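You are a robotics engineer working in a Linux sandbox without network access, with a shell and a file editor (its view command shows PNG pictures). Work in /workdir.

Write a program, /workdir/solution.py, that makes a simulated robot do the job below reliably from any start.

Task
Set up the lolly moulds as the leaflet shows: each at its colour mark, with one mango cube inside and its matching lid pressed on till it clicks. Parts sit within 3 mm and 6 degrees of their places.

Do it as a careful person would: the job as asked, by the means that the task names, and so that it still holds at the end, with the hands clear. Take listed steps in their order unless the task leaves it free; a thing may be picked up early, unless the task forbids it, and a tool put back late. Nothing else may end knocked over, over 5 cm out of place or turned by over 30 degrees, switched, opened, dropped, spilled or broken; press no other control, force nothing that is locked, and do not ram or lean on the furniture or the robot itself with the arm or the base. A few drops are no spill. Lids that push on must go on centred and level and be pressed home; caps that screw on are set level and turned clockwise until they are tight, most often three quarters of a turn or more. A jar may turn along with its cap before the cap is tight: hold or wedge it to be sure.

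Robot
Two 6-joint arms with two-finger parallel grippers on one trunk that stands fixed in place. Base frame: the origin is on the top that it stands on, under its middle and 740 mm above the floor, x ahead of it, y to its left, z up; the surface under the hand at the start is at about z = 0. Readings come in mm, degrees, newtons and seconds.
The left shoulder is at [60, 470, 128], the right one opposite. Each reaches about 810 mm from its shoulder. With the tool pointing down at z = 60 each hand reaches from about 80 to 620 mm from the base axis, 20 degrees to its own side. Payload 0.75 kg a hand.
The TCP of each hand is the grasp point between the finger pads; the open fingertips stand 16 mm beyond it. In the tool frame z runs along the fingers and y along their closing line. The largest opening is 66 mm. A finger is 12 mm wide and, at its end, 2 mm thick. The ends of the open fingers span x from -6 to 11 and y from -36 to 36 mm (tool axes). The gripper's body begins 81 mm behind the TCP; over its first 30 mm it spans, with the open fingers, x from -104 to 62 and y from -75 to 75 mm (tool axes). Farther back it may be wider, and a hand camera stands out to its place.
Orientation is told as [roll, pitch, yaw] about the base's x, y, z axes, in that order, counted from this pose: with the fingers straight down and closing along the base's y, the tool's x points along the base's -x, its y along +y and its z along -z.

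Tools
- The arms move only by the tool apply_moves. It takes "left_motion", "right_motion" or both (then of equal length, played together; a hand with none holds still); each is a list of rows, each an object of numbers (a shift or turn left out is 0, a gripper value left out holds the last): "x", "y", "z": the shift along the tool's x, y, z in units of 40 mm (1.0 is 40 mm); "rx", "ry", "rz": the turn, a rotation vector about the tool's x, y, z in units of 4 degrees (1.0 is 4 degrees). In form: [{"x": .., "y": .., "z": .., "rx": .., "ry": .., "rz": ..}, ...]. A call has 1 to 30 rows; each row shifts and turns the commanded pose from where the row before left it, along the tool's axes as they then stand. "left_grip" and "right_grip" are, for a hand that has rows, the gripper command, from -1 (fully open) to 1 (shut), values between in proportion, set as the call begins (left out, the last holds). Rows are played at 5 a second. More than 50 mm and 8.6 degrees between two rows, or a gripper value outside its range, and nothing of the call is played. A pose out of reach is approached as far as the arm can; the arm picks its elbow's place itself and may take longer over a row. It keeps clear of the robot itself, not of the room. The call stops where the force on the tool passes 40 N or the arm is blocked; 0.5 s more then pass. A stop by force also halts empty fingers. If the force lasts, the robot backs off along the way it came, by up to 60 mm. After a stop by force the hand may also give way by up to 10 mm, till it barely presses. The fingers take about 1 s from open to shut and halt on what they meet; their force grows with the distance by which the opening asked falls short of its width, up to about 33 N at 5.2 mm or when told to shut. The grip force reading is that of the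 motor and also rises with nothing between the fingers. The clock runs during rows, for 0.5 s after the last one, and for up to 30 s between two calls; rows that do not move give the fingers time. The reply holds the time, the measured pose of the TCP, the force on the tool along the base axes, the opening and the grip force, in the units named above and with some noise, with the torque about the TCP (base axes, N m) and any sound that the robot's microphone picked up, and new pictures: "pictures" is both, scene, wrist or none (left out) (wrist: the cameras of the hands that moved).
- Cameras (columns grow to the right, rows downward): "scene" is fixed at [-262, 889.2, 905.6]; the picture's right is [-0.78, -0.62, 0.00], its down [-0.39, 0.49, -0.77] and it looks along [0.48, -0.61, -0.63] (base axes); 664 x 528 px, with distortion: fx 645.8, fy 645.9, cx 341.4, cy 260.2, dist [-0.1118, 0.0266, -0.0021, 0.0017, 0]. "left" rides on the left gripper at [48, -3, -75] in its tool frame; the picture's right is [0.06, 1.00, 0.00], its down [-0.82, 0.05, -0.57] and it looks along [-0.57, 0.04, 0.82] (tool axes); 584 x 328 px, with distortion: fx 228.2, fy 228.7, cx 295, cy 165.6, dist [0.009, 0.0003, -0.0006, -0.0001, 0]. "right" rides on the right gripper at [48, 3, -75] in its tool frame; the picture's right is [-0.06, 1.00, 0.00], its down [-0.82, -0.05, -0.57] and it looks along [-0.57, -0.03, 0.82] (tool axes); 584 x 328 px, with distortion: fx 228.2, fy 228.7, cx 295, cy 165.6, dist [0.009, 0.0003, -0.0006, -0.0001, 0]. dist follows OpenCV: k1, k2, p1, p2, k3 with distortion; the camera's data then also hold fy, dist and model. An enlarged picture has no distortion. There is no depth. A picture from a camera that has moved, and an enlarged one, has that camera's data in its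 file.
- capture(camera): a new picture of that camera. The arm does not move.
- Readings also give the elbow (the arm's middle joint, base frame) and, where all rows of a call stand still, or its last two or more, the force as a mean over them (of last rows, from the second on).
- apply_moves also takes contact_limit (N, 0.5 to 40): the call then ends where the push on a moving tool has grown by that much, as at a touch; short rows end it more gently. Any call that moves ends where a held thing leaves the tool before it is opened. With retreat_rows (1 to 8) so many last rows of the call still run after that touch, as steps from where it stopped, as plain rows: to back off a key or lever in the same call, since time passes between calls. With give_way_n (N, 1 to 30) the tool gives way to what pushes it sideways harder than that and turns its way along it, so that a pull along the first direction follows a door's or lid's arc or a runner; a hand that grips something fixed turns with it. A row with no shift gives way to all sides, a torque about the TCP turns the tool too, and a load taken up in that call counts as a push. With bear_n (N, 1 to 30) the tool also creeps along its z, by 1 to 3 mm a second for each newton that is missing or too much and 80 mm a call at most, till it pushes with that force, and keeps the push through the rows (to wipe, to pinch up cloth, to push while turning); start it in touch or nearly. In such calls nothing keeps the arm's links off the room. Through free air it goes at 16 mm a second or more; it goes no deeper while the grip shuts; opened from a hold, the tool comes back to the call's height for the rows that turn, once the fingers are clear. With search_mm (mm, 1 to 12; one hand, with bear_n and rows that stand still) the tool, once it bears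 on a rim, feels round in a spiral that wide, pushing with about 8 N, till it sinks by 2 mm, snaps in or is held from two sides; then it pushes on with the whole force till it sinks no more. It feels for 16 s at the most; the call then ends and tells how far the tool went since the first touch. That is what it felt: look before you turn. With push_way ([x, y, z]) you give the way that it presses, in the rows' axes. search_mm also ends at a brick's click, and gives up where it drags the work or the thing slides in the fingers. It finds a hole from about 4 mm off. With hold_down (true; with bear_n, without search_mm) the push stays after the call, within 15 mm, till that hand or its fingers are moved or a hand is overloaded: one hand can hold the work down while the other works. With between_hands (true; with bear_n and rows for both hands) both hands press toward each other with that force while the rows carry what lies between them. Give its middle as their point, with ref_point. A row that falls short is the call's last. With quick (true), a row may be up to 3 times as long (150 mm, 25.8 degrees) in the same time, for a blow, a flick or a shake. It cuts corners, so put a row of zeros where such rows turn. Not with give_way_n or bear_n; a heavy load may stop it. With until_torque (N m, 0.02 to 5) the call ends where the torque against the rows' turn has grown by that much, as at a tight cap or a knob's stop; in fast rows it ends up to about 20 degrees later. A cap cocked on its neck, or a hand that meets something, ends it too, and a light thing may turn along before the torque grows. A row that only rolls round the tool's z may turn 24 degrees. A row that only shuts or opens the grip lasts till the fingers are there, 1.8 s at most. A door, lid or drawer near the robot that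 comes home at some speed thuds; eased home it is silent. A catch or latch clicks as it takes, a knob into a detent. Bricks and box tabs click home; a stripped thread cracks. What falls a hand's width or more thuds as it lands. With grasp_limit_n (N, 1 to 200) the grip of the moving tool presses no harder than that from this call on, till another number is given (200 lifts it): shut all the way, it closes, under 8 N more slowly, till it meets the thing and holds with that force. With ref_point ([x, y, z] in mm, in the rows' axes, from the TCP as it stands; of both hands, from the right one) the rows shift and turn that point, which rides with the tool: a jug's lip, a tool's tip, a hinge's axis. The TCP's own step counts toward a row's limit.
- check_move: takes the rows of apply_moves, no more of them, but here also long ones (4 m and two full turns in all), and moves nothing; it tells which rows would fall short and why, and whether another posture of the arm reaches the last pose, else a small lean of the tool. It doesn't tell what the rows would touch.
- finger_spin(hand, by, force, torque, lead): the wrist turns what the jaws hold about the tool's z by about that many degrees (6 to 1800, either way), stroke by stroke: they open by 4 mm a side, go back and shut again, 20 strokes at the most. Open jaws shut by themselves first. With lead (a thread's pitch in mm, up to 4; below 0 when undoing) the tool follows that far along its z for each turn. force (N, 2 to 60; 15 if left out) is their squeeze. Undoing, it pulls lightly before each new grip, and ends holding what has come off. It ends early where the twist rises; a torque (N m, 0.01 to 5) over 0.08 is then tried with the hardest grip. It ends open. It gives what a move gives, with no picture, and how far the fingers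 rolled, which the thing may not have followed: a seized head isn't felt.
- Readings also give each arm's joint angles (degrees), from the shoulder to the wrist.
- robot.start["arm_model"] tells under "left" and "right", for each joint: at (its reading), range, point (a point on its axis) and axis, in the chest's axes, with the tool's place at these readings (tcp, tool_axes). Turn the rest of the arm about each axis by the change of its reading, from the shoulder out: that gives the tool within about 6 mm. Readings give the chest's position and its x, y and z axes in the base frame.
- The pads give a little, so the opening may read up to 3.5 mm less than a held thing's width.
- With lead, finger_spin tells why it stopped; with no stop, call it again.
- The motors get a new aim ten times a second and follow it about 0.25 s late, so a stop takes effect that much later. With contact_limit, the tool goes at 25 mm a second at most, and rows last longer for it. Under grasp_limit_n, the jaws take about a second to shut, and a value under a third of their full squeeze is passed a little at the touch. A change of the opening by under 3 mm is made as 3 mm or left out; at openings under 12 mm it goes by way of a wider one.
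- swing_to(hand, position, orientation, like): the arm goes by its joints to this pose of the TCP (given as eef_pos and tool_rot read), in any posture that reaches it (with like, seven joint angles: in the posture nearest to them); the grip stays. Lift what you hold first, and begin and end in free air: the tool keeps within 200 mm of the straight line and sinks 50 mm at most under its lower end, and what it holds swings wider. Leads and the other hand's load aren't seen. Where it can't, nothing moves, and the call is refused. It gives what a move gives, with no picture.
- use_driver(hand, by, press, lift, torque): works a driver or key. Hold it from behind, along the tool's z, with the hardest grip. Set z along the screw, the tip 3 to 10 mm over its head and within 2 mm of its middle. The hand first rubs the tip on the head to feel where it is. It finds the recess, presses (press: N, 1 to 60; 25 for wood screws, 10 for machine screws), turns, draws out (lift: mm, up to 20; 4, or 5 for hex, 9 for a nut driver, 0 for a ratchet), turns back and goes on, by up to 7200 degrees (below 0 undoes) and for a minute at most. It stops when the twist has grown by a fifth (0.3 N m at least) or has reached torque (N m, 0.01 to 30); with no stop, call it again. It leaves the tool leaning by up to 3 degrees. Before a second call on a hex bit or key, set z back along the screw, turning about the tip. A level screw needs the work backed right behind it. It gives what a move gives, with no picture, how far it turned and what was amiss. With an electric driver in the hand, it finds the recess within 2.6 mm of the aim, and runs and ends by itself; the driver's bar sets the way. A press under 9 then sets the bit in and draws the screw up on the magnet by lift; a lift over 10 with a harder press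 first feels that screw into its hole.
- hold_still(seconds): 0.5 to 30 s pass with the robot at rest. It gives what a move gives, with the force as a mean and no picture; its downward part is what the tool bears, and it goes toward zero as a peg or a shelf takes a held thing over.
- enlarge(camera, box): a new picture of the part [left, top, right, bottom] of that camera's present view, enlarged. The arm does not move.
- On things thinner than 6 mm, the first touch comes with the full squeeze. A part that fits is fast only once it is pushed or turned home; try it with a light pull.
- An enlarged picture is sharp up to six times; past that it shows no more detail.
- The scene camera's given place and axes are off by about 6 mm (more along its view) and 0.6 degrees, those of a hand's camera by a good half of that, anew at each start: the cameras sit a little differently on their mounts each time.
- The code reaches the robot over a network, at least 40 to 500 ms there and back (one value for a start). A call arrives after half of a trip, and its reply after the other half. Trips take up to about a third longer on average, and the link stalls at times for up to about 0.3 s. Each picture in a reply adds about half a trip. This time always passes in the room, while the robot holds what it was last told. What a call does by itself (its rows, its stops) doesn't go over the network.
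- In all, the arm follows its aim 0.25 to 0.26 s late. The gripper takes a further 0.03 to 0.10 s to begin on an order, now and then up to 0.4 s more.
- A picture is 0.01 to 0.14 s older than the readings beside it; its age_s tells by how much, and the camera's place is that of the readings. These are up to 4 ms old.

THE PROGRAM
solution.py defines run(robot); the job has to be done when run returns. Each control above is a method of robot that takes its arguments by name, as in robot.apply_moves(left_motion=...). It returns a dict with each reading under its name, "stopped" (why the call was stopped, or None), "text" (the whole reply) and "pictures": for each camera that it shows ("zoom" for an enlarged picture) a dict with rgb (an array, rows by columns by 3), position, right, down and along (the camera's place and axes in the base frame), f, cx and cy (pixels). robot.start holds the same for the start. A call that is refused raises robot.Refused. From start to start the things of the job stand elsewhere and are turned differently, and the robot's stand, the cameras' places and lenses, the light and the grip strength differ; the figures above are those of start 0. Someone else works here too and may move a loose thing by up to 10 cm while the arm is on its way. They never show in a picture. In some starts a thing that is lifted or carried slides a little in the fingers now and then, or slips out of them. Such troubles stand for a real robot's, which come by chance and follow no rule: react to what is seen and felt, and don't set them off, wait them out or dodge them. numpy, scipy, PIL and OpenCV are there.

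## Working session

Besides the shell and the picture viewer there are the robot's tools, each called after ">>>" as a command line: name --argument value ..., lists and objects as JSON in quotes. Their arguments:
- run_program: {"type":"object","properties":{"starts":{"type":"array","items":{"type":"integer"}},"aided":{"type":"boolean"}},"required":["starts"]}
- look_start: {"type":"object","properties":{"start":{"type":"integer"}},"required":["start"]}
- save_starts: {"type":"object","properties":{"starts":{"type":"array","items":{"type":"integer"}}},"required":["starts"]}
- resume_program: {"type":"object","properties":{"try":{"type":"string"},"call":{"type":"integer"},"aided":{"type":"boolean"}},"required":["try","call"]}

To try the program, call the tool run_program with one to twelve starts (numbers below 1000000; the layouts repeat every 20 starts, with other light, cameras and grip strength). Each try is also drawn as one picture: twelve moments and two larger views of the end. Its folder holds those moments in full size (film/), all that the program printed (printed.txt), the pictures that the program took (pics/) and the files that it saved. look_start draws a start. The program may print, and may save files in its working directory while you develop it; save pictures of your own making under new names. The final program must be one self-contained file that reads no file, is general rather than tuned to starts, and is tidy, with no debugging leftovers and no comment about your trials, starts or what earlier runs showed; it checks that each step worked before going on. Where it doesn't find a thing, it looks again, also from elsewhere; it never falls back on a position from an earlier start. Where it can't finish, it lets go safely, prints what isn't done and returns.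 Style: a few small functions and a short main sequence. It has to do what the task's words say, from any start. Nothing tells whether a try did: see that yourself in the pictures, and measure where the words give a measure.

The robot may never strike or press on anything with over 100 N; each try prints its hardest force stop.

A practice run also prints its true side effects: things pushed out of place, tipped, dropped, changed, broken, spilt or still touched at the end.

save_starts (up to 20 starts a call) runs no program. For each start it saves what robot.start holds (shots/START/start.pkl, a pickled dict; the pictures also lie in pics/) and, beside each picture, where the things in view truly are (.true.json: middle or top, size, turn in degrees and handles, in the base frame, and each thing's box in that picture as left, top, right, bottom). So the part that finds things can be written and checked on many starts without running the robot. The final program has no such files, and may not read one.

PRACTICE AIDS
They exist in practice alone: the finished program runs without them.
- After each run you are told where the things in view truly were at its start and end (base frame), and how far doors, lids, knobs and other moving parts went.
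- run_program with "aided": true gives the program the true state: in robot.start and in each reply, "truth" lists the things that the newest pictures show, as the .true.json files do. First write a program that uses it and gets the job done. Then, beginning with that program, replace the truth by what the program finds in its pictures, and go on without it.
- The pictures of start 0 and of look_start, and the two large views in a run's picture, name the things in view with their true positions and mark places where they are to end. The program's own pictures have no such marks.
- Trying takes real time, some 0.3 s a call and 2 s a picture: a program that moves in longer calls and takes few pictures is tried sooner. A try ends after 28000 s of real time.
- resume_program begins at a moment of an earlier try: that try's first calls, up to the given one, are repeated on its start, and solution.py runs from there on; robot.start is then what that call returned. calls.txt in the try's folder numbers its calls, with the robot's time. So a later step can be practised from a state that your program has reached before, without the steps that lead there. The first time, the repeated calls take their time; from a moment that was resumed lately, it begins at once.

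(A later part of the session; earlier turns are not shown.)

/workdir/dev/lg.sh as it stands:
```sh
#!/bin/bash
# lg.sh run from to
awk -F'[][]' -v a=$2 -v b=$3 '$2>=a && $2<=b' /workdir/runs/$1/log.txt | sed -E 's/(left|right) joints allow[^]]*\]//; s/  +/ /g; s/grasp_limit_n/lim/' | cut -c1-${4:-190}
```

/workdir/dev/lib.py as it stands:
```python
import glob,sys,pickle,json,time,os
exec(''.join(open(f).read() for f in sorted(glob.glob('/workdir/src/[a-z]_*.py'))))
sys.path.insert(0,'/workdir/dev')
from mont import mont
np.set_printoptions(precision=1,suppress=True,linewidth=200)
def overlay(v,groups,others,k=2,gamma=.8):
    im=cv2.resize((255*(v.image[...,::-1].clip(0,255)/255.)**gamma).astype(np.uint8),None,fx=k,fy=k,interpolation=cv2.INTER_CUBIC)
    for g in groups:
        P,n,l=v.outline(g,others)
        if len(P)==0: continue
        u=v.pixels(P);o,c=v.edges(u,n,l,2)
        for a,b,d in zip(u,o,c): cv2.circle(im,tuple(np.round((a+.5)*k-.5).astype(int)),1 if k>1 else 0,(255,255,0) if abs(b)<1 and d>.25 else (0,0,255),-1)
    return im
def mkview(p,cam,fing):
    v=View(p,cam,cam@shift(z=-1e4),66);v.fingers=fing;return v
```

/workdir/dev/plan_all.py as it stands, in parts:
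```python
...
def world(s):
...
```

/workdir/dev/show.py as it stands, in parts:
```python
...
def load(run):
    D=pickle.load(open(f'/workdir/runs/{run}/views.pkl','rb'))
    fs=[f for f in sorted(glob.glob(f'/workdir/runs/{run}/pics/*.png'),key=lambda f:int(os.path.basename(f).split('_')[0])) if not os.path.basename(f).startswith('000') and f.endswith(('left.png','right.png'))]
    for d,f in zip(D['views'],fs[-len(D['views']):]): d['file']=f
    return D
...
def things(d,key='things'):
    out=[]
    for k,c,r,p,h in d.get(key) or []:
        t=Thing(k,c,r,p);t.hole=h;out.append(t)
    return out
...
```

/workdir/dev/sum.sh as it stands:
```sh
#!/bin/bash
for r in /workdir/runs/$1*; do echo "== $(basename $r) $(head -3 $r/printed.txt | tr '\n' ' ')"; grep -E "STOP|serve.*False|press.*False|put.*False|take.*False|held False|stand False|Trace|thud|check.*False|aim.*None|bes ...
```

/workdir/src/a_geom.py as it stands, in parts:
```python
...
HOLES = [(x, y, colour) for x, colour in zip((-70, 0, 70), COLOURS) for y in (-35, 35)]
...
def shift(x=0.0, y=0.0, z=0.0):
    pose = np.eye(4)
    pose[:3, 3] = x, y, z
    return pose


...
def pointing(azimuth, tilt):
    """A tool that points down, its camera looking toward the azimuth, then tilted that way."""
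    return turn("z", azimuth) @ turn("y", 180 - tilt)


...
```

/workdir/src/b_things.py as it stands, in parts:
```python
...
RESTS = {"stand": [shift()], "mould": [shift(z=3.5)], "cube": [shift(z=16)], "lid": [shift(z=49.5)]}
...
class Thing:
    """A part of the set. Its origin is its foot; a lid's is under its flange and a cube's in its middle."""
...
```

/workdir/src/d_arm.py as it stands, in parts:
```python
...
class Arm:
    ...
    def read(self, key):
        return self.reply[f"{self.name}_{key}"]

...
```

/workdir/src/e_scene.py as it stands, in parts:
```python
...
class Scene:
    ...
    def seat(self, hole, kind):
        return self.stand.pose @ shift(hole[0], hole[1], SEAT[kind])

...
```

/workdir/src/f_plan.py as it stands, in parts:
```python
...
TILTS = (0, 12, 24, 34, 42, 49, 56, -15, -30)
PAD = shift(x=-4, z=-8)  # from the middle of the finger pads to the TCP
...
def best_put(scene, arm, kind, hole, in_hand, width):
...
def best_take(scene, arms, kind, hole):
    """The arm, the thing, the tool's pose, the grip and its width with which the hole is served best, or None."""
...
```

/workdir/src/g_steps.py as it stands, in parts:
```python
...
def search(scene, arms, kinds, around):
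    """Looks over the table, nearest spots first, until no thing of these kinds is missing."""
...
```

```bash
cd /workdir; dev/sum.sh 013_start12 30; dev/sum.sh 013_start15 30; dev/sum.sh 013_start18 12;  grep -E "approach.*lid" runs/013_start1[25]/log.txt | cut -c1-260 | head -20
```

```text
== 013_start12 Not done: the lid at a purple mark and what follows it. calls 1492 looks 515 real 2463 cpu 198 
[58] take (left pmould@[471. 428. 40.] 44) -> False
[58] serve (mould (70 -35 purple)) -> False
[491] press (right ) -> False
[491] put (right ) -> False
[494] held False moved in tool axes [0. 0. 0.] [ 0. -0. -0.]
[506] press (right ) -> False
[506] put (right ) -> False
[509] held False moved in tool axes [0. 0. 0.] [ 0. -0. -0.]
[521] press (right ) -> False
[521] put (right ) -> False
[524] held False moved in tool axes [0. 0. 0.] [ 0. -0. -0.]
[533] press (right ) -> False
[533] put (right ) -> False
[540] r n4 F[ 2. -0.1 -1.2] w19.8/32.8 STOP stopped in row 4 (right hand): the force on the tool passed its limit at 41 N (the rea
[543] serve (lid (70 35 purple)) -> False
[569] press (right ) -> False
[569] put (right ) -> False
[591] best_take (lid (70 -35 purple)) -> None
[642] best_take (lid (70 -35 purple)) -> None
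[692] best_take (lid (70 -35 purple)) -> None
[742] best_take (lid (70 -35 purple)) -> None
[792] best_take (lid (70 -35 purple)) -> None
[842] best_take (lid (70 -35 purple)) -> None
[892] serve (lid (70 -35 purple)) -> False
[892] best_take (lid (70 -35 purple)) -> None
[942] best_take (lid (70 -35 purple)) -> None
[992] best_take (lid (70 -35 purple)) -> None
[1042] best_take (lid (70 -35 purple)) -> None
[1092] best_take (lid (70 -35 purple)) -> None
[1142] best_take (lid (70 -35 purple)) -> None
== 013_start15 Not done: the lid at a purple mark and what follows it. calls 1510 looks 513 real 2505 cpu 192 
[472] press (right ) -> False
[472] put (right ) -> False
[475] held False moved in tool axes [0. 0. 0.] [-0. 0. 0.]
[485] press (right ) -> False
[485] put (right ) -> False
[488] held False moved in tool axes [0. 0. 0.] [-0. 0. 0.]
[498] press (right ) -> False
[498] put (right ) -> False
[501] held False moved in tool axes [0. 0. 0.] [-0. 0. 0.]
[512] press (right ) -> False
[512] put (right ) -> False
[518] r n4 F[ 0.8 -1.4 -0.7] w19.8/32.4 STOP stopped in row 4 (right hand): the force on the tool passed its limit at 40 N (the re
[521] serve (lid (70 -35 purple)) -> False
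[561] best_take (lid (70 35 purple)) -> None
[615] best_take (lid (70 35 purple)) -> None
[668] best_take (lid (70 35 purple)) -> None
[720] best_take (lid (70 35 purple)) -> None
[773] best_take (lid (70 35 purple)) -> None
[826] best_take (lid (70 35 purple)) -> None
[878] serve (lid (70 35 purple)) -> False
[878] best_take (lid (70 35 purple)) -> None
[931] best_take (lid (70 35 purple)) -> None
[983] best_take (lid (70 35 purple)) -> None
[1036] best_take (lid (70 35 purple)) -> None
[1089] best_take (lid (70 35 purple)) -> None
[1141] best_take (lid (70 35 purple)) -> None
[1194] serve (lid (70 35 purple)) -> False
[1194] best_take (lid (70 35 purple)) -> None
[1247] best_take (lid (70 35 purple)) -> None
[1300] best_take (lid (70 35 purple)) -> None
== 013_start18 Not done: the mould at a green mark and what follows it. calls 144 looks 49 real 403 cpu 70 
[68] stand False [0. 0. 0.] 0.0
[70] stand False [0. 0. 0.] 0.0
[72] stand False [0. 0. 0.] 0.0
[74] stand False [0. 0. 0.] 0.0
[76] stand False [0. 0. 0.] 0.0
[76] aim (left (-70 35 green)) -> None
[84] serve (mould (-70 35 green)) -> False
[98] stand False [0. 0. 0.] 0.0
[100] stand False [0. 0. 0.] 0.0
[102] stand False [0. 0. 0.] 0.0
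[104] stand False [0. 0. 0.] 0.0
[106] stand False [0. 0. 0.] 0.0
runs/013_start12/log.txt:[455] approach (lid (70 35 purple)) -> (right plid@[ 312. -284.   58.] <[ 308.  -283.9   89.9] az-5 t56> <[-0.  -4.4 41.8] az90 t56> 24)
runs/013_start12/log.txt:[547] approach (lid (70 35 purple)) -> (right plid@[ 409. -285.   58.] <[ 404.6 -285.1   90.2] az3 t56> <[-0.  -4.4 41.8] az90 t56> 24)
runs/013_start12/log.txt:[892] approach (lid (70 -35 purple)) -> None
runs/013_start12/log.txt:[1192] approach (lid (70 -35 purple)) -> None
runs/013_start12/log.txt:[1492] approach (lid (70 -35 purple)) -> None
runs/013_start15/log.txt:[437] approach (lid (70 -35 purple)) -> (right plid@[ 324. -333.   57.] <[ 320.5 -333.8   89.2] az6 t49> <[-0.  -3.4 42.3] az90 t49> 24)
runs/013_start15/log.txt:[531] approach (lid (70 -35 purple)) -> (right plid@[ 419. -318.   58.] <[ 418.8 -316.6   82.5] az-82 t34> <[-1.2  0.  34.9] az-0 t34> 12)
runs/013_start15/log.txt:[878] approach (lid (70 35 purple)) -> None
runs/013_start15/log.txt:[1194] approach (lid (70 35 purple)) -> None
runs/013_start15/log.txt:[1510] approach (lid (70 35 purple)) -> None
```

```bash
cd /workdir; ls runs/013_start12 runs/013_start12/film; ls shots shots/12 ; python3 -c "
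import json,glob
for n in (12,15):
    f=glob.glob(f'shots/{n}/pics/*scene*.true.json')[0]
    d=json.load(open(f))
    for t in (d['things'] if isinstance(d,dict) else d): print(n,{k:v for k,v in t.items() if k in('name','centre','yaw','tilt','colour')})
"
```

```text
runs/013_start12:
calls.txt
film
film.png
log.txt
pics
printed.txt
solution.py
views.pkl

runs/013_start12/film:
00_0s.png
01_56s.png
02_118s.png
03_264s.png
04_417s.png
05_657s.png
06_909s.png
07_1121s.png
08_1386s.png
09_1897s.png
10_2337s.png
11_2874s.png
shots:
0
1
10
11
12
13
14
15
16
17
18
19
2
3
4
5
6
7
8
9

shots/12:
pics
start.pkl
12 {'name': 'lolly stand', 'centre': [381.0, 7.0, 26.0], 'yaw': 17.0, 'tilt': 0}
12 {'name': 'lolly mould', 'centre': [378.0, 344.0, 45.0], 'yaw': -88.0, 'tilt': 0}
12 {'name': 'mango cube', 'centre': [244.0, 395.0, 17.0], 'yaw': -88.0, 'tilt': 3}
12 {'name': 'lolly mould', 'centre': [463.0, 347.0, 45.0], 'yaw': -88.0, 'tilt': 0}
12 {'name': 'mango cube', 'centre': [286.0, 396.0, 17.0], 'yaw': -88.0, 'tilt': 3}
12 {'name': 'lolly mould', 'centre': [381.0, 264.0, 45.0], 'yaw': -88.0, 'tilt': 0}
12 {'name': 'mango cube', 'centre': [246.0, 340.0, 17.0], 'yaw': -88.0, 'tilt': 3}
12 {'name': 'lolly mould', 'centre': [465.0, 267.0, 45.0], 'yaw': -88.0, 'tilt': 0}
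12 {'name': 'mango cube', 'centre': [288.0, 341.0, 17.0], 'yaw': -88.0, 'tilt': 3}
12 {'name': 'lolly mould', 'centre': [376.0, 424.0, 45.0], 'yaw': -88.0, 'tilt': 0}
12 {'name': 'mango cube', 'centre': [247.0, 285.0, 17.0], 'yaw': -88.0, 'tilt': 3}
12 {'name': 'lolly mould', 'centre': [461.0, 427.0, 45.0], 'yaw': -88.0, 'tilt': 0}
12 {'name': 'mango cube', 'centre': [289.0, 286.0, 17.0], 'yaw': -88.0, 'tilt': 3}
12 {'name': 'stick lid', 'centre': [310.0, -205.0, 55.0], 'yaw': -93.0, 'tilt': 0}
12 {'name': 'stick lid', 'centre': [392.0, -369.0, 55.0], 'yaw': -93.0, 'tilt': 0}
12 {'name': 'stick lid', 'centre': [302.0, -365.0, 55.0], 'yaw': -93.0, 'tilt': 0}
15 {'name': 'lolly stand', 'centre': [412.0, -20.0, 26.0], 'yaw': 96.0, 'tilt': 0}
15 {'name': 'lolly mould', 'centre': [383.0, 280.0, 45.0], 'yaw': -90.0, 'tilt': 0}
15 {'name': 'mango cube', 'centre': [250.0, 335.0, 17.0], 'yaw': -90.0, 'tilt': 3}
15 {'name': 'lolly mould', 'centre': [468.0, 280.0, 45.0], 'yaw': -90.0, 'tilt': 0}
15 {'name': 'mango cube', 'centre': [292.0, 335.0, 17.0], 'yaw': -90.0, 'tilt': 3}
15 {'name': 'lolly mould', 'centre': [383.0, 200.0, 45.0], 'yaw': -90.0, 'tilt': 0}
15 {'name': 'mango cube', 'centre': [250.0, 280.0, 17.0], 'yaw': -90.0, 'tilt': 3}
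15 {'name': 'lolly mould', 'centre': [477.0, 210.0, 45.0], 'yaw': -99.0, 'tilt': 0}
15 {'name': 'mango cube', 'centre': [292.0, 280.0, 17.0], 'yaw': -90.0, 'tilt': 3}
15 {'name': 'lolly mould', 'centre': [383.0, 360.0, 45.0], 'yaw': -90.0, 'tilt': 0}
15 {'name': 'mango cube', 'centre': [250.0, 225.0, 17.0], 'yaw': -90.0, 'tilt': 3}
15 {'name': 'lolly mould', 'centre': [468.0, 360.0, 45.0], 'yaw': -90.0, 'tilt': 0}
15 {'name': 'mango cube', 'centre': [292.0, 225.0, 17.0], 'yaw': -90.0, 'tilt': 3}
15 {'name': 'stick lid', 'centre': [405.0, -242.0, 55.0], 'yaw': -82.0, 'tilt': 0}
15 {'name': 'stick lid', 'centre': [316.0, -254.0, 55.0], 'yaw': -82.0, 'tilt': 0}
15 {'name': 'stick lid', 'centre': [427.0, -400.0, 55.0], 'yaw': -82.0, 'tilt': 0}
```

View /workdir/runs/013_start12/film.png

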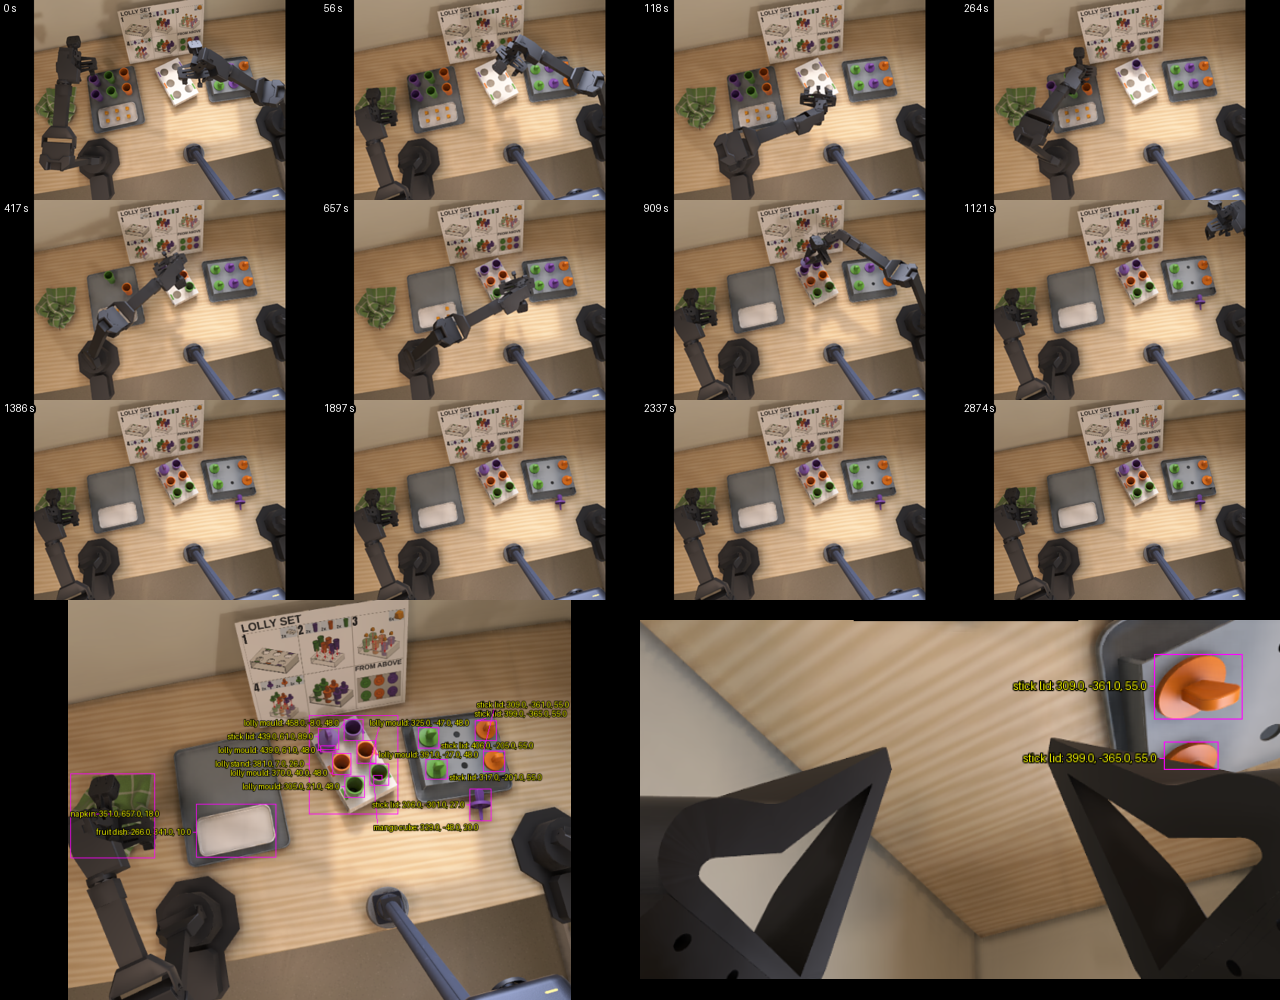

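```bash
cd /workdir; dev/lg.sh 013_start12 453 575 170 | grep -v best_take | head -130
```

```text
[453] r n30 <[ 321.5 -296.8 174.4] az39 t31> F[7.6 7.7 0.8] w66.0/0.1 g66 
[454] r n16 <[ 247.4 -290.4 127.5] az3 t56> F[0.4 2.2 3.9] w66.0/0.0 g66 
[455] look 117 right <[ 247.4 -290.4 127.5] az3 t56>
[455] approach (lid (70 35 purple)) -> (right plid@[ 312. -284. 58.] <[ 308. -283.9 89.9] az-5 t56> <[-0. -4.4 41.8] az90 t56> 24)
[456] r n2 <[ 264.6 -279.3 117.9] az-4 t56> F[-0.6 -6.6 -0.8] w41.9/0.0 g42 
[457] r n2 <[ 276. -281.4 111.3] az-6 t56> F[-0.5 1.2 3.1] w41.9/0.1 g42 
[458] look 118 right <[ 276. -281.4 111.3] az-6 t56>
[459] r n2 <[ 288.5 -282. 102.4] az-5 t56> F[-1.2 1.6 5. ] w41.9/0.0 g42 
[460] r n1 <[ 296.2 -282.7 98.3] az-5 t56> F[-0.6 0.8 4. ] w41.9/0.1 g42 
[461] r n1 <[ 302.1 -282.9 92.7] az-5 t56> F[0. 1.3 3.6] w41.9/0.1 g42 
[462] r n1 <[ 307.4 -285.2 91.1] az-4 t56> F[-3.8 -4.4 2.6] w41.9/0.0 g42 
[463] r n4 <[ 307.6 -284.8 89.7] az-4 t56> F[-2.1 -5.1 0.5] w20.8/32.8 g0 {'lim': '200'} 
[464] r n5 <[ 307.5 -283.8 135.5] az-4 t56> F[ 1.1 0.7 -6.9] w20.8/33.1 
[465] look 119 right <[ 307.5 -283.8 135.5] az-4 t56>
[465] held True moved in tool axes [-0.9 -1.4 8.1] [-0.1 -2.3 0.6]
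[465] take (right plid@[ 319. -285. 100.] <[ 308. -283.9 89.9] az-5 t56> <[-0. -4.4 41.8] az90 t56> 24) -> True
[466] r n30 <[442. -90.3 223.1] az100 t13> F[-15.1 -13.4 -9. ] w20.8/33.6 
[467] r n2 <[447.4 -82.9 222.6] az106 t15> F[-15. -12.8 -8.7] w20.8/33.1 
[468] look 120 right <[447.4 -82.9 222.6] az106 t15>
[468] stand True [-0.3 1.5 -1.1] 0.64
[468] held True moved in tool axes [ 1.3 -0.5 -0.9] [ 0. -0. -0.1]
[469] r n10 <[444.5 52.6 182.2] az108 t54> F[-1. -2.1 3.1] w20.8/32.7 
[469] aim (right (70 35 purple)) -> <[443.5 52.7 128.6] az108 t54>
[470] look 121 right <[444.5 52.6 182.2] az108 t54>
[471] r n5 <[433.6 44. 233. ] az107 t54> F[ 1.2 1.2 -6. ] w23.4/32.9 
[472] look 122 right <[433.6 44. 233. ] az107 t54>
[473] r n14 <[449.1 -95.5 226.3] az107 t11> F[-4.6 -4.8 -3.6] w23.4/33.2 
[474] look 123 right <[449.1 -95.5 226.3] az107 t11>
[475] r n8 <[ 446.4 -121.5 192.6] az106 t12> F[-10.6 -10.5 -4.5] w23.4/33.2 
[476] look 124 right <[ 446.4 -121.5 192.6] az106 t12>
[477] r n22 <[444.9 50.7 184. ] az108 t53> F[1.8 2.6 3.9] w23.4/33.3 
[478] r n3 d[ 0.2 -0.3 37.6] r[-0. 0.1 0.1] F[2.6 0.8 4.4] w23.4/32.9 
[479] r n2 d[ 0.3 -0.7 23.9] r[-0.1 0.2 -0. ] F[3.4 2.9 3.1] w23.4/33.2 
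[480] r n1 d[-0.1 0.1 18.7] r[-0.1 0.1 -0.1] F[ 0.3 -0.6 2.6] w23.4/32.6 
[481] r n2 d[-1.1 0.8 9. ] r[-0. 0.3 0.4] F[-2.7 -2.2 2.8] w23.4/33.3 
[482] r n1 d[-0.8 0.6 6.8] r[-0.1 0.2 0.4] F[1. 0.5 3. ] w23.4/32.8 
[483] r n1 d[-0. 0.2 4.8] r[-0.3 -0.2 0.5] F[2.8 2.1 1.5] w23.4/33.2 
[484] look 125 right <[443.4 53.1 133.4] az109 t54>
[485] r n2 d[ 0.5 -0.2 2.1] r[-0.3 -0.1 0. ] F[16. 15.1 -0.1] w23.4/32.9 
[486] r n1 d[-0.3 0.7 1.9] r[ 0.3 -0.1 -0. ] F[19.1 15.4 1.6] w23.4/33.0 
[487] r n7 d[ 0.3 -1.4 1.2] r[-0.1 0.2 -0.2] F[-8.8 -7.4 10.1] w23.4/33.2 
[488] r n5 d[ 5.6 -4.3 -1.3] r[-0.2 0.1 -0.6] F[-2.5 -5.7 20.4] w22.8/32.9 
[489] r n4 d[ 4.7 -5.4 -3.6] r[-0.5 0.3 -0.7] F[ 7. 2.8 22.3] w23.1/32.9 
[490] r n5 d[ 0.5 -5.4 -15.2] r[-1.4 1. -0.5] F[-2.1 -6.8 30.7] w20.1/33.0 
[491] r n16 d[ -5.3 5. -10.9] r[ 0.3 -1.5 1.5] F[ 4. -0.5 0.5] w20.1/32.6 
[491] press (right <[443.5 52.7 128.6] az108 t54>) -> False
[491] put (right <[443.5 52.7 128.6] az108 t54>) -> False
[492] r n6 <[429. 63.4 166.8] az111 t53> F[-0.9 -0.8 -5.5] w20.1/33.2 
[493] r n10 <[443. -79.8 230.4] az107 t16> F[9.3 9.1 0.8] w20.1/32.9 
[494] look 126 right <[443. -79.8 230.4] az107 t16>
[494] stand True [ 2.6 -2.5 0.8] -2.1
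[494] held False moved in tool axes [0. 0. 0.] [ 0. -0. -0.]
[495] r n10 <[446.5 47. 185. ] az106 t54> F[2.8 2.1 3.8] w20.1/33.4 
[495] aim (right (70 35 purple)) -> <[447.9 48.1 129.2] az106 t54>
[496] r n3 d[-0.8 0. 35. ] r[-0.5 0.5 0.1] F[-3.3 -2.7 2.8] w20.1/33.1 
[497] r n1 d[ 1.8 1.2 30.9] r[ 0.7 -0.5 -0.3] F[16.6 12.6 5.6] w20.1/33.0 
[498] r n4 d[ 3.2 1.1 30.2] r[ 1.7 -0.5 -0.1] F[10.9 6.6 14.3] w20.1/32.8 
[499] r n3 d[ 5.2 1.1 29.5] r[ 2.1 -1. -0.8] F[-0.8 -3.5 18. ] w20.1/33.1 
[500] r n1 d[ 4.7 -0.4 29.3] r[ 2.1 -0.2 -0.8] F[12.3 7.2 20.9] w20.1/33.0 
[501] r n1 d[ 3.1 -2.2 29.2] r[ 1.8 0.9 -0.9] F[ 2.3 -0.1 16.6] w19.8/32.3 
[502] r n1 d[-19.2 1.4 -2.1] r[-1.8 5. 0.4] F[-2. -1.2 1.8] w19.8/32.2 
[503] r n4 d[-0.2 -1.4 -3.4] r[-0.2 0.9 -0. ] F[18.7 15.8 -1.5] w19.8/32.9 
[504] r n1 d[ 0.5 -1.1 -1.1] r[-0.2 0.4 -0.1] F[13.1 11. -2.4] w19.8/33.0 
[505] r n9 d[ -1.9 -6. -15.1] r[-1.7 0.6 0. ] F[-10.3 -9.2 6.9] w19.8/32.8 
[506] r n3 d[ -0.5 -1.1 -13.6] r[-0.3 0. 0.2] F[-12.3 -11.5 2.9] w19.8/33.1 
[506] press (right <[447.9 48.1 129.2] az106 t54>) -> False
[506] put (right <[447.9 48.1 129.2] az106 t54>) -> False
[507] r n7 <[447.7 48. 170.2] az106 t53> F[ 3.9 2.7 -5.2] w19.8/33.1 
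[508] r n10 <[448.2 -82.5 232.1] az105 t16> F[8.5 6.5 0.5] w19.8/32.9 
[509] look 127 right <[448.2 -82.5 232.1] az105 t16>
[509] stand True [-0.8 0.5 -1. ] 0.09
[509] held False moved in tool axes [0. 0. 0.] [ 0. -0. -0.]
[510] r n10 <[444.5 49.6 182.8] az106 t53> F[-0.3 -0.1 3.3] w19.8/33.0 
[510] aim (right (70 35 purple)) -> <[447.1 48.6 128.1] az106 t54>
[511] r n3 d[ 0. -1.4 38.6] r[-0.3 -0.1 0.1] F[1.3 0.8 3.5] w19.8/33.1 
[512] r n2 d[ 0.2 -0. 26.2] r[ 0.2 -0.2 0.2] F[2.8 0.7 4.7] w19.8/33.3 
[513] r n2 d[ 0.2 0.2 16.2] r[0.1 0.3 0.1] F[1.4 0.8 3.6] w19.8/32.7 
[514] r n1 d[ 1.2 -0.6 5.2] r[-0.1 0.2 -0.5] F[5.6 6.1 2.7] w19.8/32.4 
[515] r n1 d[ 0.9 -0.6 4.9] r[-0.2 0.4 -0.6] F[-1.9 -1.8 0.2] w19.8/33.2 
[516] r n1 d[-0.5 0.9 6.9] r[ 0.4 1. -0.8] F[1.6 1.5 0.7] w19.8/32.4 
[517] r n1 d[-1.2 -0. 6.1] r[ 0.1 0.9 -0.5] F[-1. -0.9 0.4] w19.8/33.1 
[518] r n1 d[ 0.4 -0.4 7.2] r[-0.1 0.2 -0.2] F[-12.7 -11.8 -1.5] w19.8/33.3 
[519] r n2 d[ 0.5 -1.3 -1.6] r[ 0. -0.5 0.2] F[-1.3 -0.7 2.3] w19.8/33.1 
[520] r n5 d[ -2.2 -3.3 -14.5] r[-1.5 1.5 -0. ] F[-13.7 -13. 3.9] w19.8/32.4 
[521] r n3 d[ -1.2 -0.7 -13.6] r[-0.1 0. 0.2] F[13.1 8.8 5.1] w19.8/32.6 
[521] press (right <[447.1 48.6 128.1] az106 t54>) -> False
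[521] put (right <[447.1 48.6 128.1] az106 t54>) -> False
[522] r n6 <[447.2 48.3 166.9] az106 t53> F[ 1.8 1.6 -6. ] w19.8/33.2 
[523] r n10 <[446.8 -80.5 234.1] az105 t16> F[16.7 13.9 5.3] w19.8/33.0 
[524] look 128 right <[446.8 -80.5 234.1] az105 t16>
[524] stand True [-0.4 0.3 -0.1] 0.26
[524] held False moved in tool axes [0. 0. 0.] [ 0. -0. -0.]
[525] r n10 <[441.9 47.6 179.2] az106 t53> F[1.9 0.8 3. ] w19.8/33.0 
[525] aim (right (70 35 purple)) -> <[446.6 49.1 128. ] az106 t54>
[526] r n3 d[-0. 1. 36.9] r[-0. 0.2 0.1] F[4.1 2.1 3.7] w19.8/32.7 
[527] r n1 d[-0.1 -0.2 23. ] r[-0.1 0.1 0.3] F[16.5 14.3 0.6] w19.8/33.4 
[528] r n1 d[ 0.5 -0.5 16.5] r[-0.2 0.1 -0.1] F[16. 14.3 0.2] w19.8/32.8 
[529] r n1 d[-0. 0.4 10.3] r[ 0.2 -0.1 0.1] F[14.5 12.7 0.3] w19.8/33.0 
[530] r n3 d[1.2 0.5 7.2] r[ 0.4 -0.5 -0. ] F[1.9 1.6 3.5] w19.8/32.9 
[531] r n2 d[ 1.1 -0.3 0.8] r[-0. -0. -0.4] F[-4.5 -3.4 1.6] w19.8/33.1 
[532] r n5 d[ -1.1 -5.3 -14.2] r[-1.3 0.4 0.3] F[-11.8 -9.9 4.6] w19.8/33.3 
[533] r n2 d[ -1.7 -2. -13.9] r[-0.7 0.4 0.1] F[ 2.3 -0.4 7.5] w19.8/32.7 
[533] press (right <[446.6 49.1 128. ] az106 t54>) -> False
[533] put (right <[446.6 49.1 128. ] az106 t54>) -> False
[534] r n7 <[445.1 50.3 166.1] az104 t53> F[ 0.7 1.2 -5.7] w19.8/33.4 
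[535] r n30 <[ 312.4 -265.3 246. ] az2 t51> F[2.8 8. 3.8] w19.8/33.1 
[536] r n6 <[ 306.3 -284.5 144.8] az-6 t57> F[-1.3 1.7 3.4] w19.8/33.5 
[537] r n2 <[ 307.4 -284.3 131.6] az-4 t56> F[-0.3 0.5 3. ] w19.8/32.8 
[538] r n2 <[ 308.4 -284. 120.6] az-5 t56> F[-0.9 1.8 4.1] w19.8/32.7 
[539] r n3 <[ 311.2 -281.8 112.5] az-4 t57> F[-3.9 -1.6 17.6] w19.8/32.9 
[540] r n4 <[ 313.7 -279.4 112. ] az-4 t59> F[ 2. -0.1 -1.2] w19.8/32.8 STOP stopped in row 4 (right hand): the force on the tool passed its limit at 41 N (the readings a
[541] r n4 <[ 313.1 -280.5 112.1] az-4 t59> F[-1. 0.5 -0.6] w33.7/0.4 g34 stops so far: 1, the hardest at 41 N
[542] r n4 <[ 313.1 -278.8 149.8] az-5 t58> F[ 1. -1.3 -7.1] w33.7/0.1 stops so far: 1, the hardest at 41 N
[543] r n2 <[ 267.5 -275.4 178. ] az-5 t59> F[ 1.5 -0.1 -5.9] w65.7/0.1 g66 stops so far: 1, the hardest at 41 N
[543] let_go (right) -> None
[543] serve (lid (70 35 purple)) -> False
[544] r n4 <[ 250. -280. 130.3] az-5 t56> F[-0.1 1.6 4.2] w65.7/0.1 g66 stops so far: 1, the hardest at 41 N
[545] look 129 right <[ 250. -280. 130.3] az-5 t56>
[545] update -plid@[ 312. -284. 58.] ~glid@[ 324. -199. 58.][ 7.5 3.9 -0.8] ~olid@[ 315. -362. 57.][ 8. 2.8 -1.4]
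[546] r n11 <[ 335.9 -295.5 130.5] az7 t56> F[-1.9 1.1 3.9] w65.7/0.0 g66 stops so far: 1, the hardest at 41 N
[547] look 130 right <[ 335.9 -295.5 130.5] az7 t56>
[547] update ~olid@[ 404. -366. 58.][ 8.2 2.8 -1.8] ~plid@[ 409. -285. 58.][12.2 2.2 0.5] ~glid@[ 414. -203. 58.][13.4 2.3 1. ]
[547] approach (lid (70 35 purple)) -> (right plid@[ 409. -285. 58.] <[ 404.6 -285.1 90.2] az3 t56> <[-0. -4.4 41.8] az90 t56> 24)
[548] r n3 <[ 359.8 -287.7 117.3] az4 t56> F[-4.6 -5.1 -0.5] w41.6/0.1 g42 stops so far: 1, the hardest at 41 N
[549] r n2 <[ 372.7 -288.4 111.4] az3 t56> F[-5. -5.5 0.6] w41.6/0.0 g42 stops so far: 1, the hardest at 41 N
[550] look 131 right <[ 372.7 -288.4 111.4] az3 t56>
[551] r n2 <[ 385. -286.5 104.2] az2 t56> F[-5.4 -4.3 1.4] w41.6/0.0 g42 stops so far: 1, the hardest at 41 N
[552] r n1 <[ 391.9 -286.2 97.6] az3 t55> F[-5.9 -4.8 0.7] w41.6/0.0 g42 stops so far: 1, the hardest at 41 N
[553] r n1 <[ 399.8 -285.2 92.8] az3 t56> F[-4. -5.2 1.4] w41.6/0.1 g42 stops so far: 1, the hardest at 41 N
[554] r n1 <[ 404.3 -285.8 91.5] az3 t56> F[-6.3 -5.2 1.2] w41.6/0.1 g42 stops so far: 1, the hardest at 41 N
```

```bash
cd /workdir; cat dev/plan_all.py; for r in runs/01[123]*; do echo $r $(grep -E "approach \(lid.*right" $r/log.txt | sed -E 's/.*az(-?[0-9]+) t([0-9]+)> ([0-9]+)\)/t\2w\3/' | tr '\n' ' '); done; python3 -c "
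import json,glob
for n in range(20):
    f=glob.glob(f'shots/{n}/pics/*scene*.true.json')[0]
    d=json.load(open(f)); T=d['things'] if isinstance(d,dict) else d
    print(n,[(t['centre'][:2],t['yaw']) for t in T if t['name']=='lolly stand'],[(t['centre'][:2],t['yaw']) for t in T if t['name']=='stick lid'])
"
```

```text
exec(open('/workdir/dev/lib.py').read())
class R: pass
def world(s):
    r=R();r.start=pickle.load(open(f'/workdir/shots/{s}/start.pkl','rb'));arms=[Arm(r,'left'),Arm(r,'right')];sc=Scene()
    tr=json.load(open(f'/workdir/shots/{s}/pics/000_scene.true.json'))['things']
    mk=lambda k,c,x,y,yaw:sc.things.append(Thing(k,c,RESTS[k][0],shift(x,y)@turn('z',yaw)@RESTS[k][0]))
    st=[t for t in tr if t['name']=='lolly stand'][0];mk('stand','white',*st['centre'][:2],st['yaw'])
    ms=sorted([t for t in tr if t['name']=='lolly mould'],key=lambda t:t['centre'][1])
    for t,c in zip(ms,('orange','orange','green','green','purple','purple')): mk('mould',c,*t['centre'][:2],0)
    for t in tr:
        if t['name']=='mango cube': mk('cube','mango',*t['centre'][:2],t['yaw'])
    ls=sorted([t for t in tr if t['name']=='stick lid'],key=lambda t:-t['centre'][1])
    yaw=ls[0]['yaw'];d=np.array([np.cos(np.radians(yaw)),np.sin(np.radians(yaw))]);d*=-np.sign(d[1]);o=np.array(ls[0]['centre'][:2]);e=np.array([-d[1],d[0]])
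    e*=1 if o[0]<355 else -1
    for i,c in enumerate(('green','purple','orange')):
        for j in (0,1): mk('lid',c,*(o+80*i*d+90*j*e),yaw)
    return sc,arms,len(ms)
if __name__=='__main__':
  for s in map(int,sys.argv[1:]):
    try: sc,arms,n=world(s)
    except Exception as ex: print(s,'skip',ex);continue
    out=[];t0=time.time()
    for kind,arm in (('mould',arms[0]),('cube',arms[0]),('lid',arms[1])):
        out.append('|')
        for hole in sorted(HOLES,key=lambda h:-norm(sc.seat(h,kind)[:3,3]-arm.shoulder)):
            p=best_take(sc,arms,kind,hole)
            if p is None: out.append('NONE');continue
            a,t,tool,g,w=p;c,tp=best_put(sc,a,kind,hole,inv(g),w)
            c1=effort(a,tool,w+18,[x for x in sc.things if x is not t],tool@BACK)
            out.append(f"{a.name[0] if a is not arm else ''}{180-lean(tp):.0f}{'e' if w==24 else ''}:{c1:.0f}+{c:.0f}");t.hole=hole;t.pose=sc.seat(hole,kind)
    print(s,n,f'{time.time()-t0:.0f}s',*out)
runs/011_start14
runs/011_start3
runs/012_start12
runs/012_start16
runs/012_start3 t15w12 t0w12 t0w12 t0w12 t0w12 t0w12
runs/012_start5 t15w12 t0w12 t0w12 t0w12 t0w12 t0w12
runs/012_start6 t0w12 t0w12 t0w12 t0w12 t0w12 t0w12
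runs/012_start8 t49w12 t34w12 t42w12
runs/013_start1 t24w24 t24w24 t24w24 t24w24 t24w24 t12w12 t0w12 t0w12
runs/013_start12 t56w24 t56w24
runs/013_start15 t49w24 t34w12
runs/013_start16 t12w12 t0w12 t0w12 t0w12 t0w12 t0w12
runs/013_start18
runs/013_start6 t0w12 t0w12 t0w12 t0w12 t0w12 t0w12
runs/013_start8 t49w12 t34w12 t30w12 t24w12 t12w12 t0w12
runs/013_start9 t15w12 t0w12 t0w12 t0w12 t0w12 t0w12
0 [([348.0, 36.0], -126.0)] [([377.0, -195.0], -73.0), ([290.0, -221.0], -73.0), ([423.0, -348.0], -73.0)]
1 [([352.0, 3.0], 162.0)] [([412.0, -204.0], -88.0), ([322.0, -207.0], -88.0), ([418.0, -364.0], -88.0)]
2 [([354.0, 0.0], 15.0)] [([408.0, -250.0], -90.0), ([318.0, -250.0], -90.0), ([408.0, -410.0], -90.0)]
3 [([337.0, -68.0], 3.0)] [([434.0, -312.0], -106.0), ([347.0, -288.0], -106.0), ([390.0, -466.0], -106.0)]
4 [([377.0, -56.0], -159.0)] [([429.0, -309.0], -95.0), ([339.0, -301.0], -95.0), ([415.0, -469.0], -95.0)]
5 [([326.0, -56.0], -3.0)] [([404.0, -266.0], -77.0), ([316.0, -287.0], -77.0), ([441.0, -421.0], -77.0)]
6 [([274.0, -114.0], -149.0)] [([344.0, -365.0], -89.0), ([254.0, -367.0], -89.0), ([346.0, -525.0], -89.0)]
7 [([357.0, -18.0], -5.0)] [([417.0, -260.0], -90.0), ([327.0, -260.0], -90.0), ([416.0, -420.0], -90.0)]
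8 [([375.0, 45.0], 81.0)] [([395.0, -196.0], -80.0), ([306.0, -211.0], -80.0), ([421.0, -354.0], -80.0)]
9 [([367.0, -72.0], -87.0)] [([406.0, -272.0], -81.0), ([317.0, -285.0], -81.0), ([430.0, -430.0], -81.0)]
10 [([347.0, -76.0], -10.0)] [([386.0, -261.0], -79.0), ([298.0, -279.0], -79.0), ([417.0, -418.0], -79.0)]
11 [([378.0, -102.0], -169.0)] [([421.0, -349.0], -93.0), ([332.0, -345.0], -93.0), ([413.0, -509.0], -93.0)]
12 [([381.0, 7.0], 17.0)] [([310.0, -205.0], -93.0), ([392.0, -369.0], -93.0), ([302.0, -365.0], -93.0)]
13 [([280.0, -102.0], 133.0)] [([342.0, -317.0], -88.0), ([252.0, -320.0], -88.0), ([347.0, -477.0], -88.0), ([257.0, -480.0], -88.0), ([344.0, -397.0], -88.0), ([254.0, -400.0], -88.0)]
14 [([390.0, 37.0], -95.0)] [([415.0, -217.0], -96.0), ([325.0, -208.0], -96.0), ([399.0, -376.0], -96.0)]
15 [([412.0, -20.0], 96.0)] [([405.0, -242.0], -82.0), ([316.0, -254.0], -82.0), ([427.0, -400.0], -82.0)]
16 [([362.0, -119.0], -84.0)] [([420.0, -346.0], -102.0), ([332.0, -327.0], -102.0), ([387.0, -502.0], -102.0)]
17 [([394.0, -58.0], -79.0)] [([397.0, -293.0], -85.0), ([308.0, -301.0], -85.0), ([411.0, -453.0], -85.0)]
18 [([325.0, -12.0], 143.0)] [([412.0, -216.0], -90.0), ([322.0, -217.0], -90.0), ([412.0, -376.0], -90.0)]
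19 [([273.0, -72.0], -57.0)] [([351.0, -286.0], -82.0), ([262.0, -298.0], -82.0), ([372.0, -444.0], -82.0)]grep: runs/011_start14/log.txt: No such file or directory
grep: runs/011_start3/log.txt: No such file or directory
```

```bash
cd /workdir; cat > /tmp/pl.py <<'E'
exec(open('/workdir/dev/plan_all.py').read().split("if __name__")[0])
for s in range(20):
    sc,arms,n=world(s)
    sc.things=[t for t in sc.things if t.kind in('stand','lid')]
    for h in HOLES:
        t=Thing('mould',h[2],RESTS['mould'][0],sc.seat(h,'mould'));t.hole=h;sc.things.append(t)
    out=[]
    for hole in sorted(HOLES,key=lambda h:-norm(sc.seat(h,'lid')[:3,3]-arms[1].shoulder)):
        res=[]
        for arm,side,z in ((arms[1],0,26),(arms[0],0,26),(arms[1],90,34)):
            c=[(best_put(sc,arm,'lid',hole,inv(shift(z=z)@pointing(side,t)@PAD),12)[0],t) for t in TILTS]
            res.append(min(c))
        p=best_take(sc,arms,'lid',hole)
        out.append('/'.join(f'{t}:{c:.0f}' if c<1e9 else '-' for c,t in res))
        t=p[1] if p else [t for t in sc.things if t.kind=='lid' and not t.hole and t.colour==hole[2]][0]
        t.hole=hole;t.pose=sc.seat(hole,'lid')
    print(s,*out[:5],sep='   ')
E
python3 /tmp/pl.py
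```

```text
0   42:11/0:2/-   34:9/12:6/-   24:6/0:2/-   24:6/24:9/-   0:0/0:2/0:2
1   56:35/24:7/24:9   56:36/0:4/24:7   -/0:1/24:6   -15:7/34:12/12:4   0:2/24:8/0:2
2   42:13/-15:7/49:15   24:8/56:25/-30:11   24:8/0:2/24:8   12:5/0:2/12:4   12:4/56:22/12:5
3   -15:7/42:15/-15:7   0:1/-30:11/0:1   0:1/-/0:1   0:2/-15:8/0:1   0:1/-/0:1
4   24:8/56:27/42:14   12:6/-/-30:11   12:4/56:31/12:5   0:1/-/0:2   0:1/-/0:1
5   -15:7/34:11/12:6   0:2/-15:8/0:3   0:1/56:42/0:1   0:2/0:3/0:1   0:1/56:19/0:1
6   0:1/-/0:2   0:0/-/0:2   0:1/56:55/0:1   0:1/-/0:2   0:1/56:52/0:1
7   42:14/24:10/34:10   -30:11/12:5/24:7   12:5/56:18/12:4   -15:7/0:1/12:4   0:1/42:14/0:1
8   49:14/0:1/-   42:12/0:1/-   34:10/12:5/56:25   24:7/0:1/56:20   12:4/34:11/24:8
9   24:8/24:7/24:10   12:4/12:4/12:5   0:3/34:12/0:4   0:1/24:8/0:1   0:1/56:33/0:1
10   -15:7/42:15/12:4   0:2/-30:11/0:1   0:2/12:5/0:0   0:1/-/0:1   0:2/56:20/0:1
11   12:7/-/24:8   0:2/-/0:4   0:1/-/0:1   0:1/-/0:1   0:1/-/0:1
12   42:15/24:8/56:23   34:10/56:36/49:16   34:11/0:4/34:11   12:4/56:29/-15:7   12:5/0:2/12:4
13   0:2/12:4/0:1   0:2/24:7/0:0   0:2/42:20/0:0   0:2/12:5/0:1   0:2/34:10/0:0
14   49:15/0:1/-   42:12/0:1/-   34:10/-15:8/56:18   24:7/0:1/42:15   12:6/34:11/24:8
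15   49:15/12:7/56:18   34:11/0:2/42:13   34:11/34:10/34:11   12:5/49:31/12:4   12:4/24:7/12:5
16   12:4/34:10/12:5   0:1/24:7/0:1   0:1/42:25/0:1   0:1/-/0:1   0:1/34:12/0:1
17   34:11/24:7/34:11   -15:7/34:10/12:6   12:4/12:4/12:7   0:1/56:33/0:1   0:1/24:9/0:1
18   56:20/0:1/24:7   56:27/12:4/12:4   -/24:7/12:3   0:2/0:1/0:0   0:2/12:6/0:0
19   0:1/0:0/0:1   0:2/24:6/0:1   0:1/0:1/0:1   0:2/34:9/0:0   0:1/24:7/0:1
```

```bash
cd /workdir; python3 - <<'E'
import re,glob,numpy as np
for f in sorted(glob.glob('runs/01[23]*/log.txt')):
    L=open(f).read().split('\n');kind=None;out=[];n=0
    for i,l in enumerate(L):
        m=re.search(r'approach \((\w+)',l)
        if m: kind=m.group(1);k=0
        m=re.match(r'\[(\d+)\] held (\w+) moved in tool axes \[(.*?)\] \[(.*?)\]',l)
        if m:
            d=np.array(m.group(3).split(),float);r=np.array(m.group(4).split(),float);k+=1;n+=1
            if np.linalg.norm(d)>(4.5 if k==1 else 2.5) or np.linalg.norm(r)>3 or m.group(2)=='False': out.append(f"{m.group(1)}{kind[0]}{k}{'' if m.group(2)=='True' else 'F'}{d.round().astype(int).tolist()}{r.round().astype(int).tolist()}".replace(' ',''))
    print(f.split('/')[1],n,*out[:14])
E
grep -hE "heard|left the|slip|slid" runs/01[23]*/log.txt | sed -E 's/.*(heard.*|STOP.*)/\1/' | cut -c1-80| sort | uniq -c; cat runs/013_start16/printed.txt
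```

```text
012_start12 11
012_start16 15
012_start3 21 172m1[-1,2,4][0,1,0] 372l1[0,1,-1][0,-3,1] 453l1[0,2,-2][0,-4,0]
012_start5 30 189m1[0,0,-4][0,2,0] 438l1[1,-1,-2][1,-2,2] 455l3[-1,0,-3][0,-2,0] 534l2[1,0,-3][0,0,0] 551l3[0,0,-3][0,-4,2] 602l1[0,0,-2][0,-4,2] 638l4[0,1,-3][0,0,0]
012_start6 24 423l1F[0,0,0][0,0,0] 440l2[-1,-1,-3][0,0,0] 495l1F[0,0,0][0,0,0] 539l1[-2,-1,-3][0,-4,1]
012_start8 33 159m1[1,0,-5][0,0,0] 367c1F[0,0,0][0,0,0] 389c1[-2,1,6][0,-4,-1] 447l1[2,1,6][0,0,0] 463l2[-4,0,-4][0,0,0] 484l5[0,0,-3][0,0,0] 504l7[-1,-1,-4][0,0,0] 580l4[0,0,-3][0,0,0]
013_start1 48 108m2[1,-2,1][0,0,0] 372c2[1,1,3][0,0,0] 451l1[-2,1,10][0,-10,0] 453l2[3,-1,0][0,0,0] 481l1[-1,0,9][0,-8,0] 483l2[3,-1,0][0,0,0] 513l2[-1,-3,1][0,0,0] 551l1[-1,2,8][-1,-4,3] 553l2[0,-1,-6][0,7,-2] 590l1[0,2,8][-1,-7,1] 592l2[0,-2,-4][0,0,0] 632l2[0,2,0][0,0,0] 668l2[1,3,5][0,0,0] 705l2[1,3,0][0,0,0]
013_start12 33 155m2[1,2,2][0,0,0] 465l1[-1,-1,8][0,-2,1] 494l3F[0,0,0][0,0,0] 509l4F[0,0,0][0,0,0] 524l5F[0,0,0][0,0,0] 557l1[-1,-1,7][0,0,0] 572l3[-6,1,-13][0,-11,0]
013_start15 31 185m2[-2,1,1][0,0,0] 447l1[-2,-2,7][0,-3,1] 475l3F[0,0,0][0,0,0] 488l4F[0,0,0][0,0,0] 501l5F[0,0,0][0,0,0] 544l2[0,2,0][0,0,0]
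013_start16 36 352c2[4,0,-10][0,4,-2]
013_start18 18
013_start6 37 156m2[-2,0,-1][0,0,0] 537l3[0,0,-5][0,0,0] 570l2[-2,-3,6][0,-4,1] 609l2[-2,-3,-1][0,-6,0]
013_start8 37 222m2[0,4,0][0,0,0] 469l1[2,-1,-4][0,3,0] 472l2[-1,3,3][0,-4,2] 555l2[2,-3,2][0,0,0]
013_start9 36 428c1[2,0,-6][0,2,-1] 459l2[-2,-2,1][0,0,0] 499l2[-2,-3,-2][0,-5,-1] 540l2[2,3,2][0,0,0] 579l2[2,4,0][0,0,0]
     45 heard: snap
      1 heard: snap stops so far: 1, the hardest at 40 N
      1 heard: snap stops so far: 1, the hardest at 41 N
      1 heard: thud
calls 677 looks 172 real 1133 cpu 94
```

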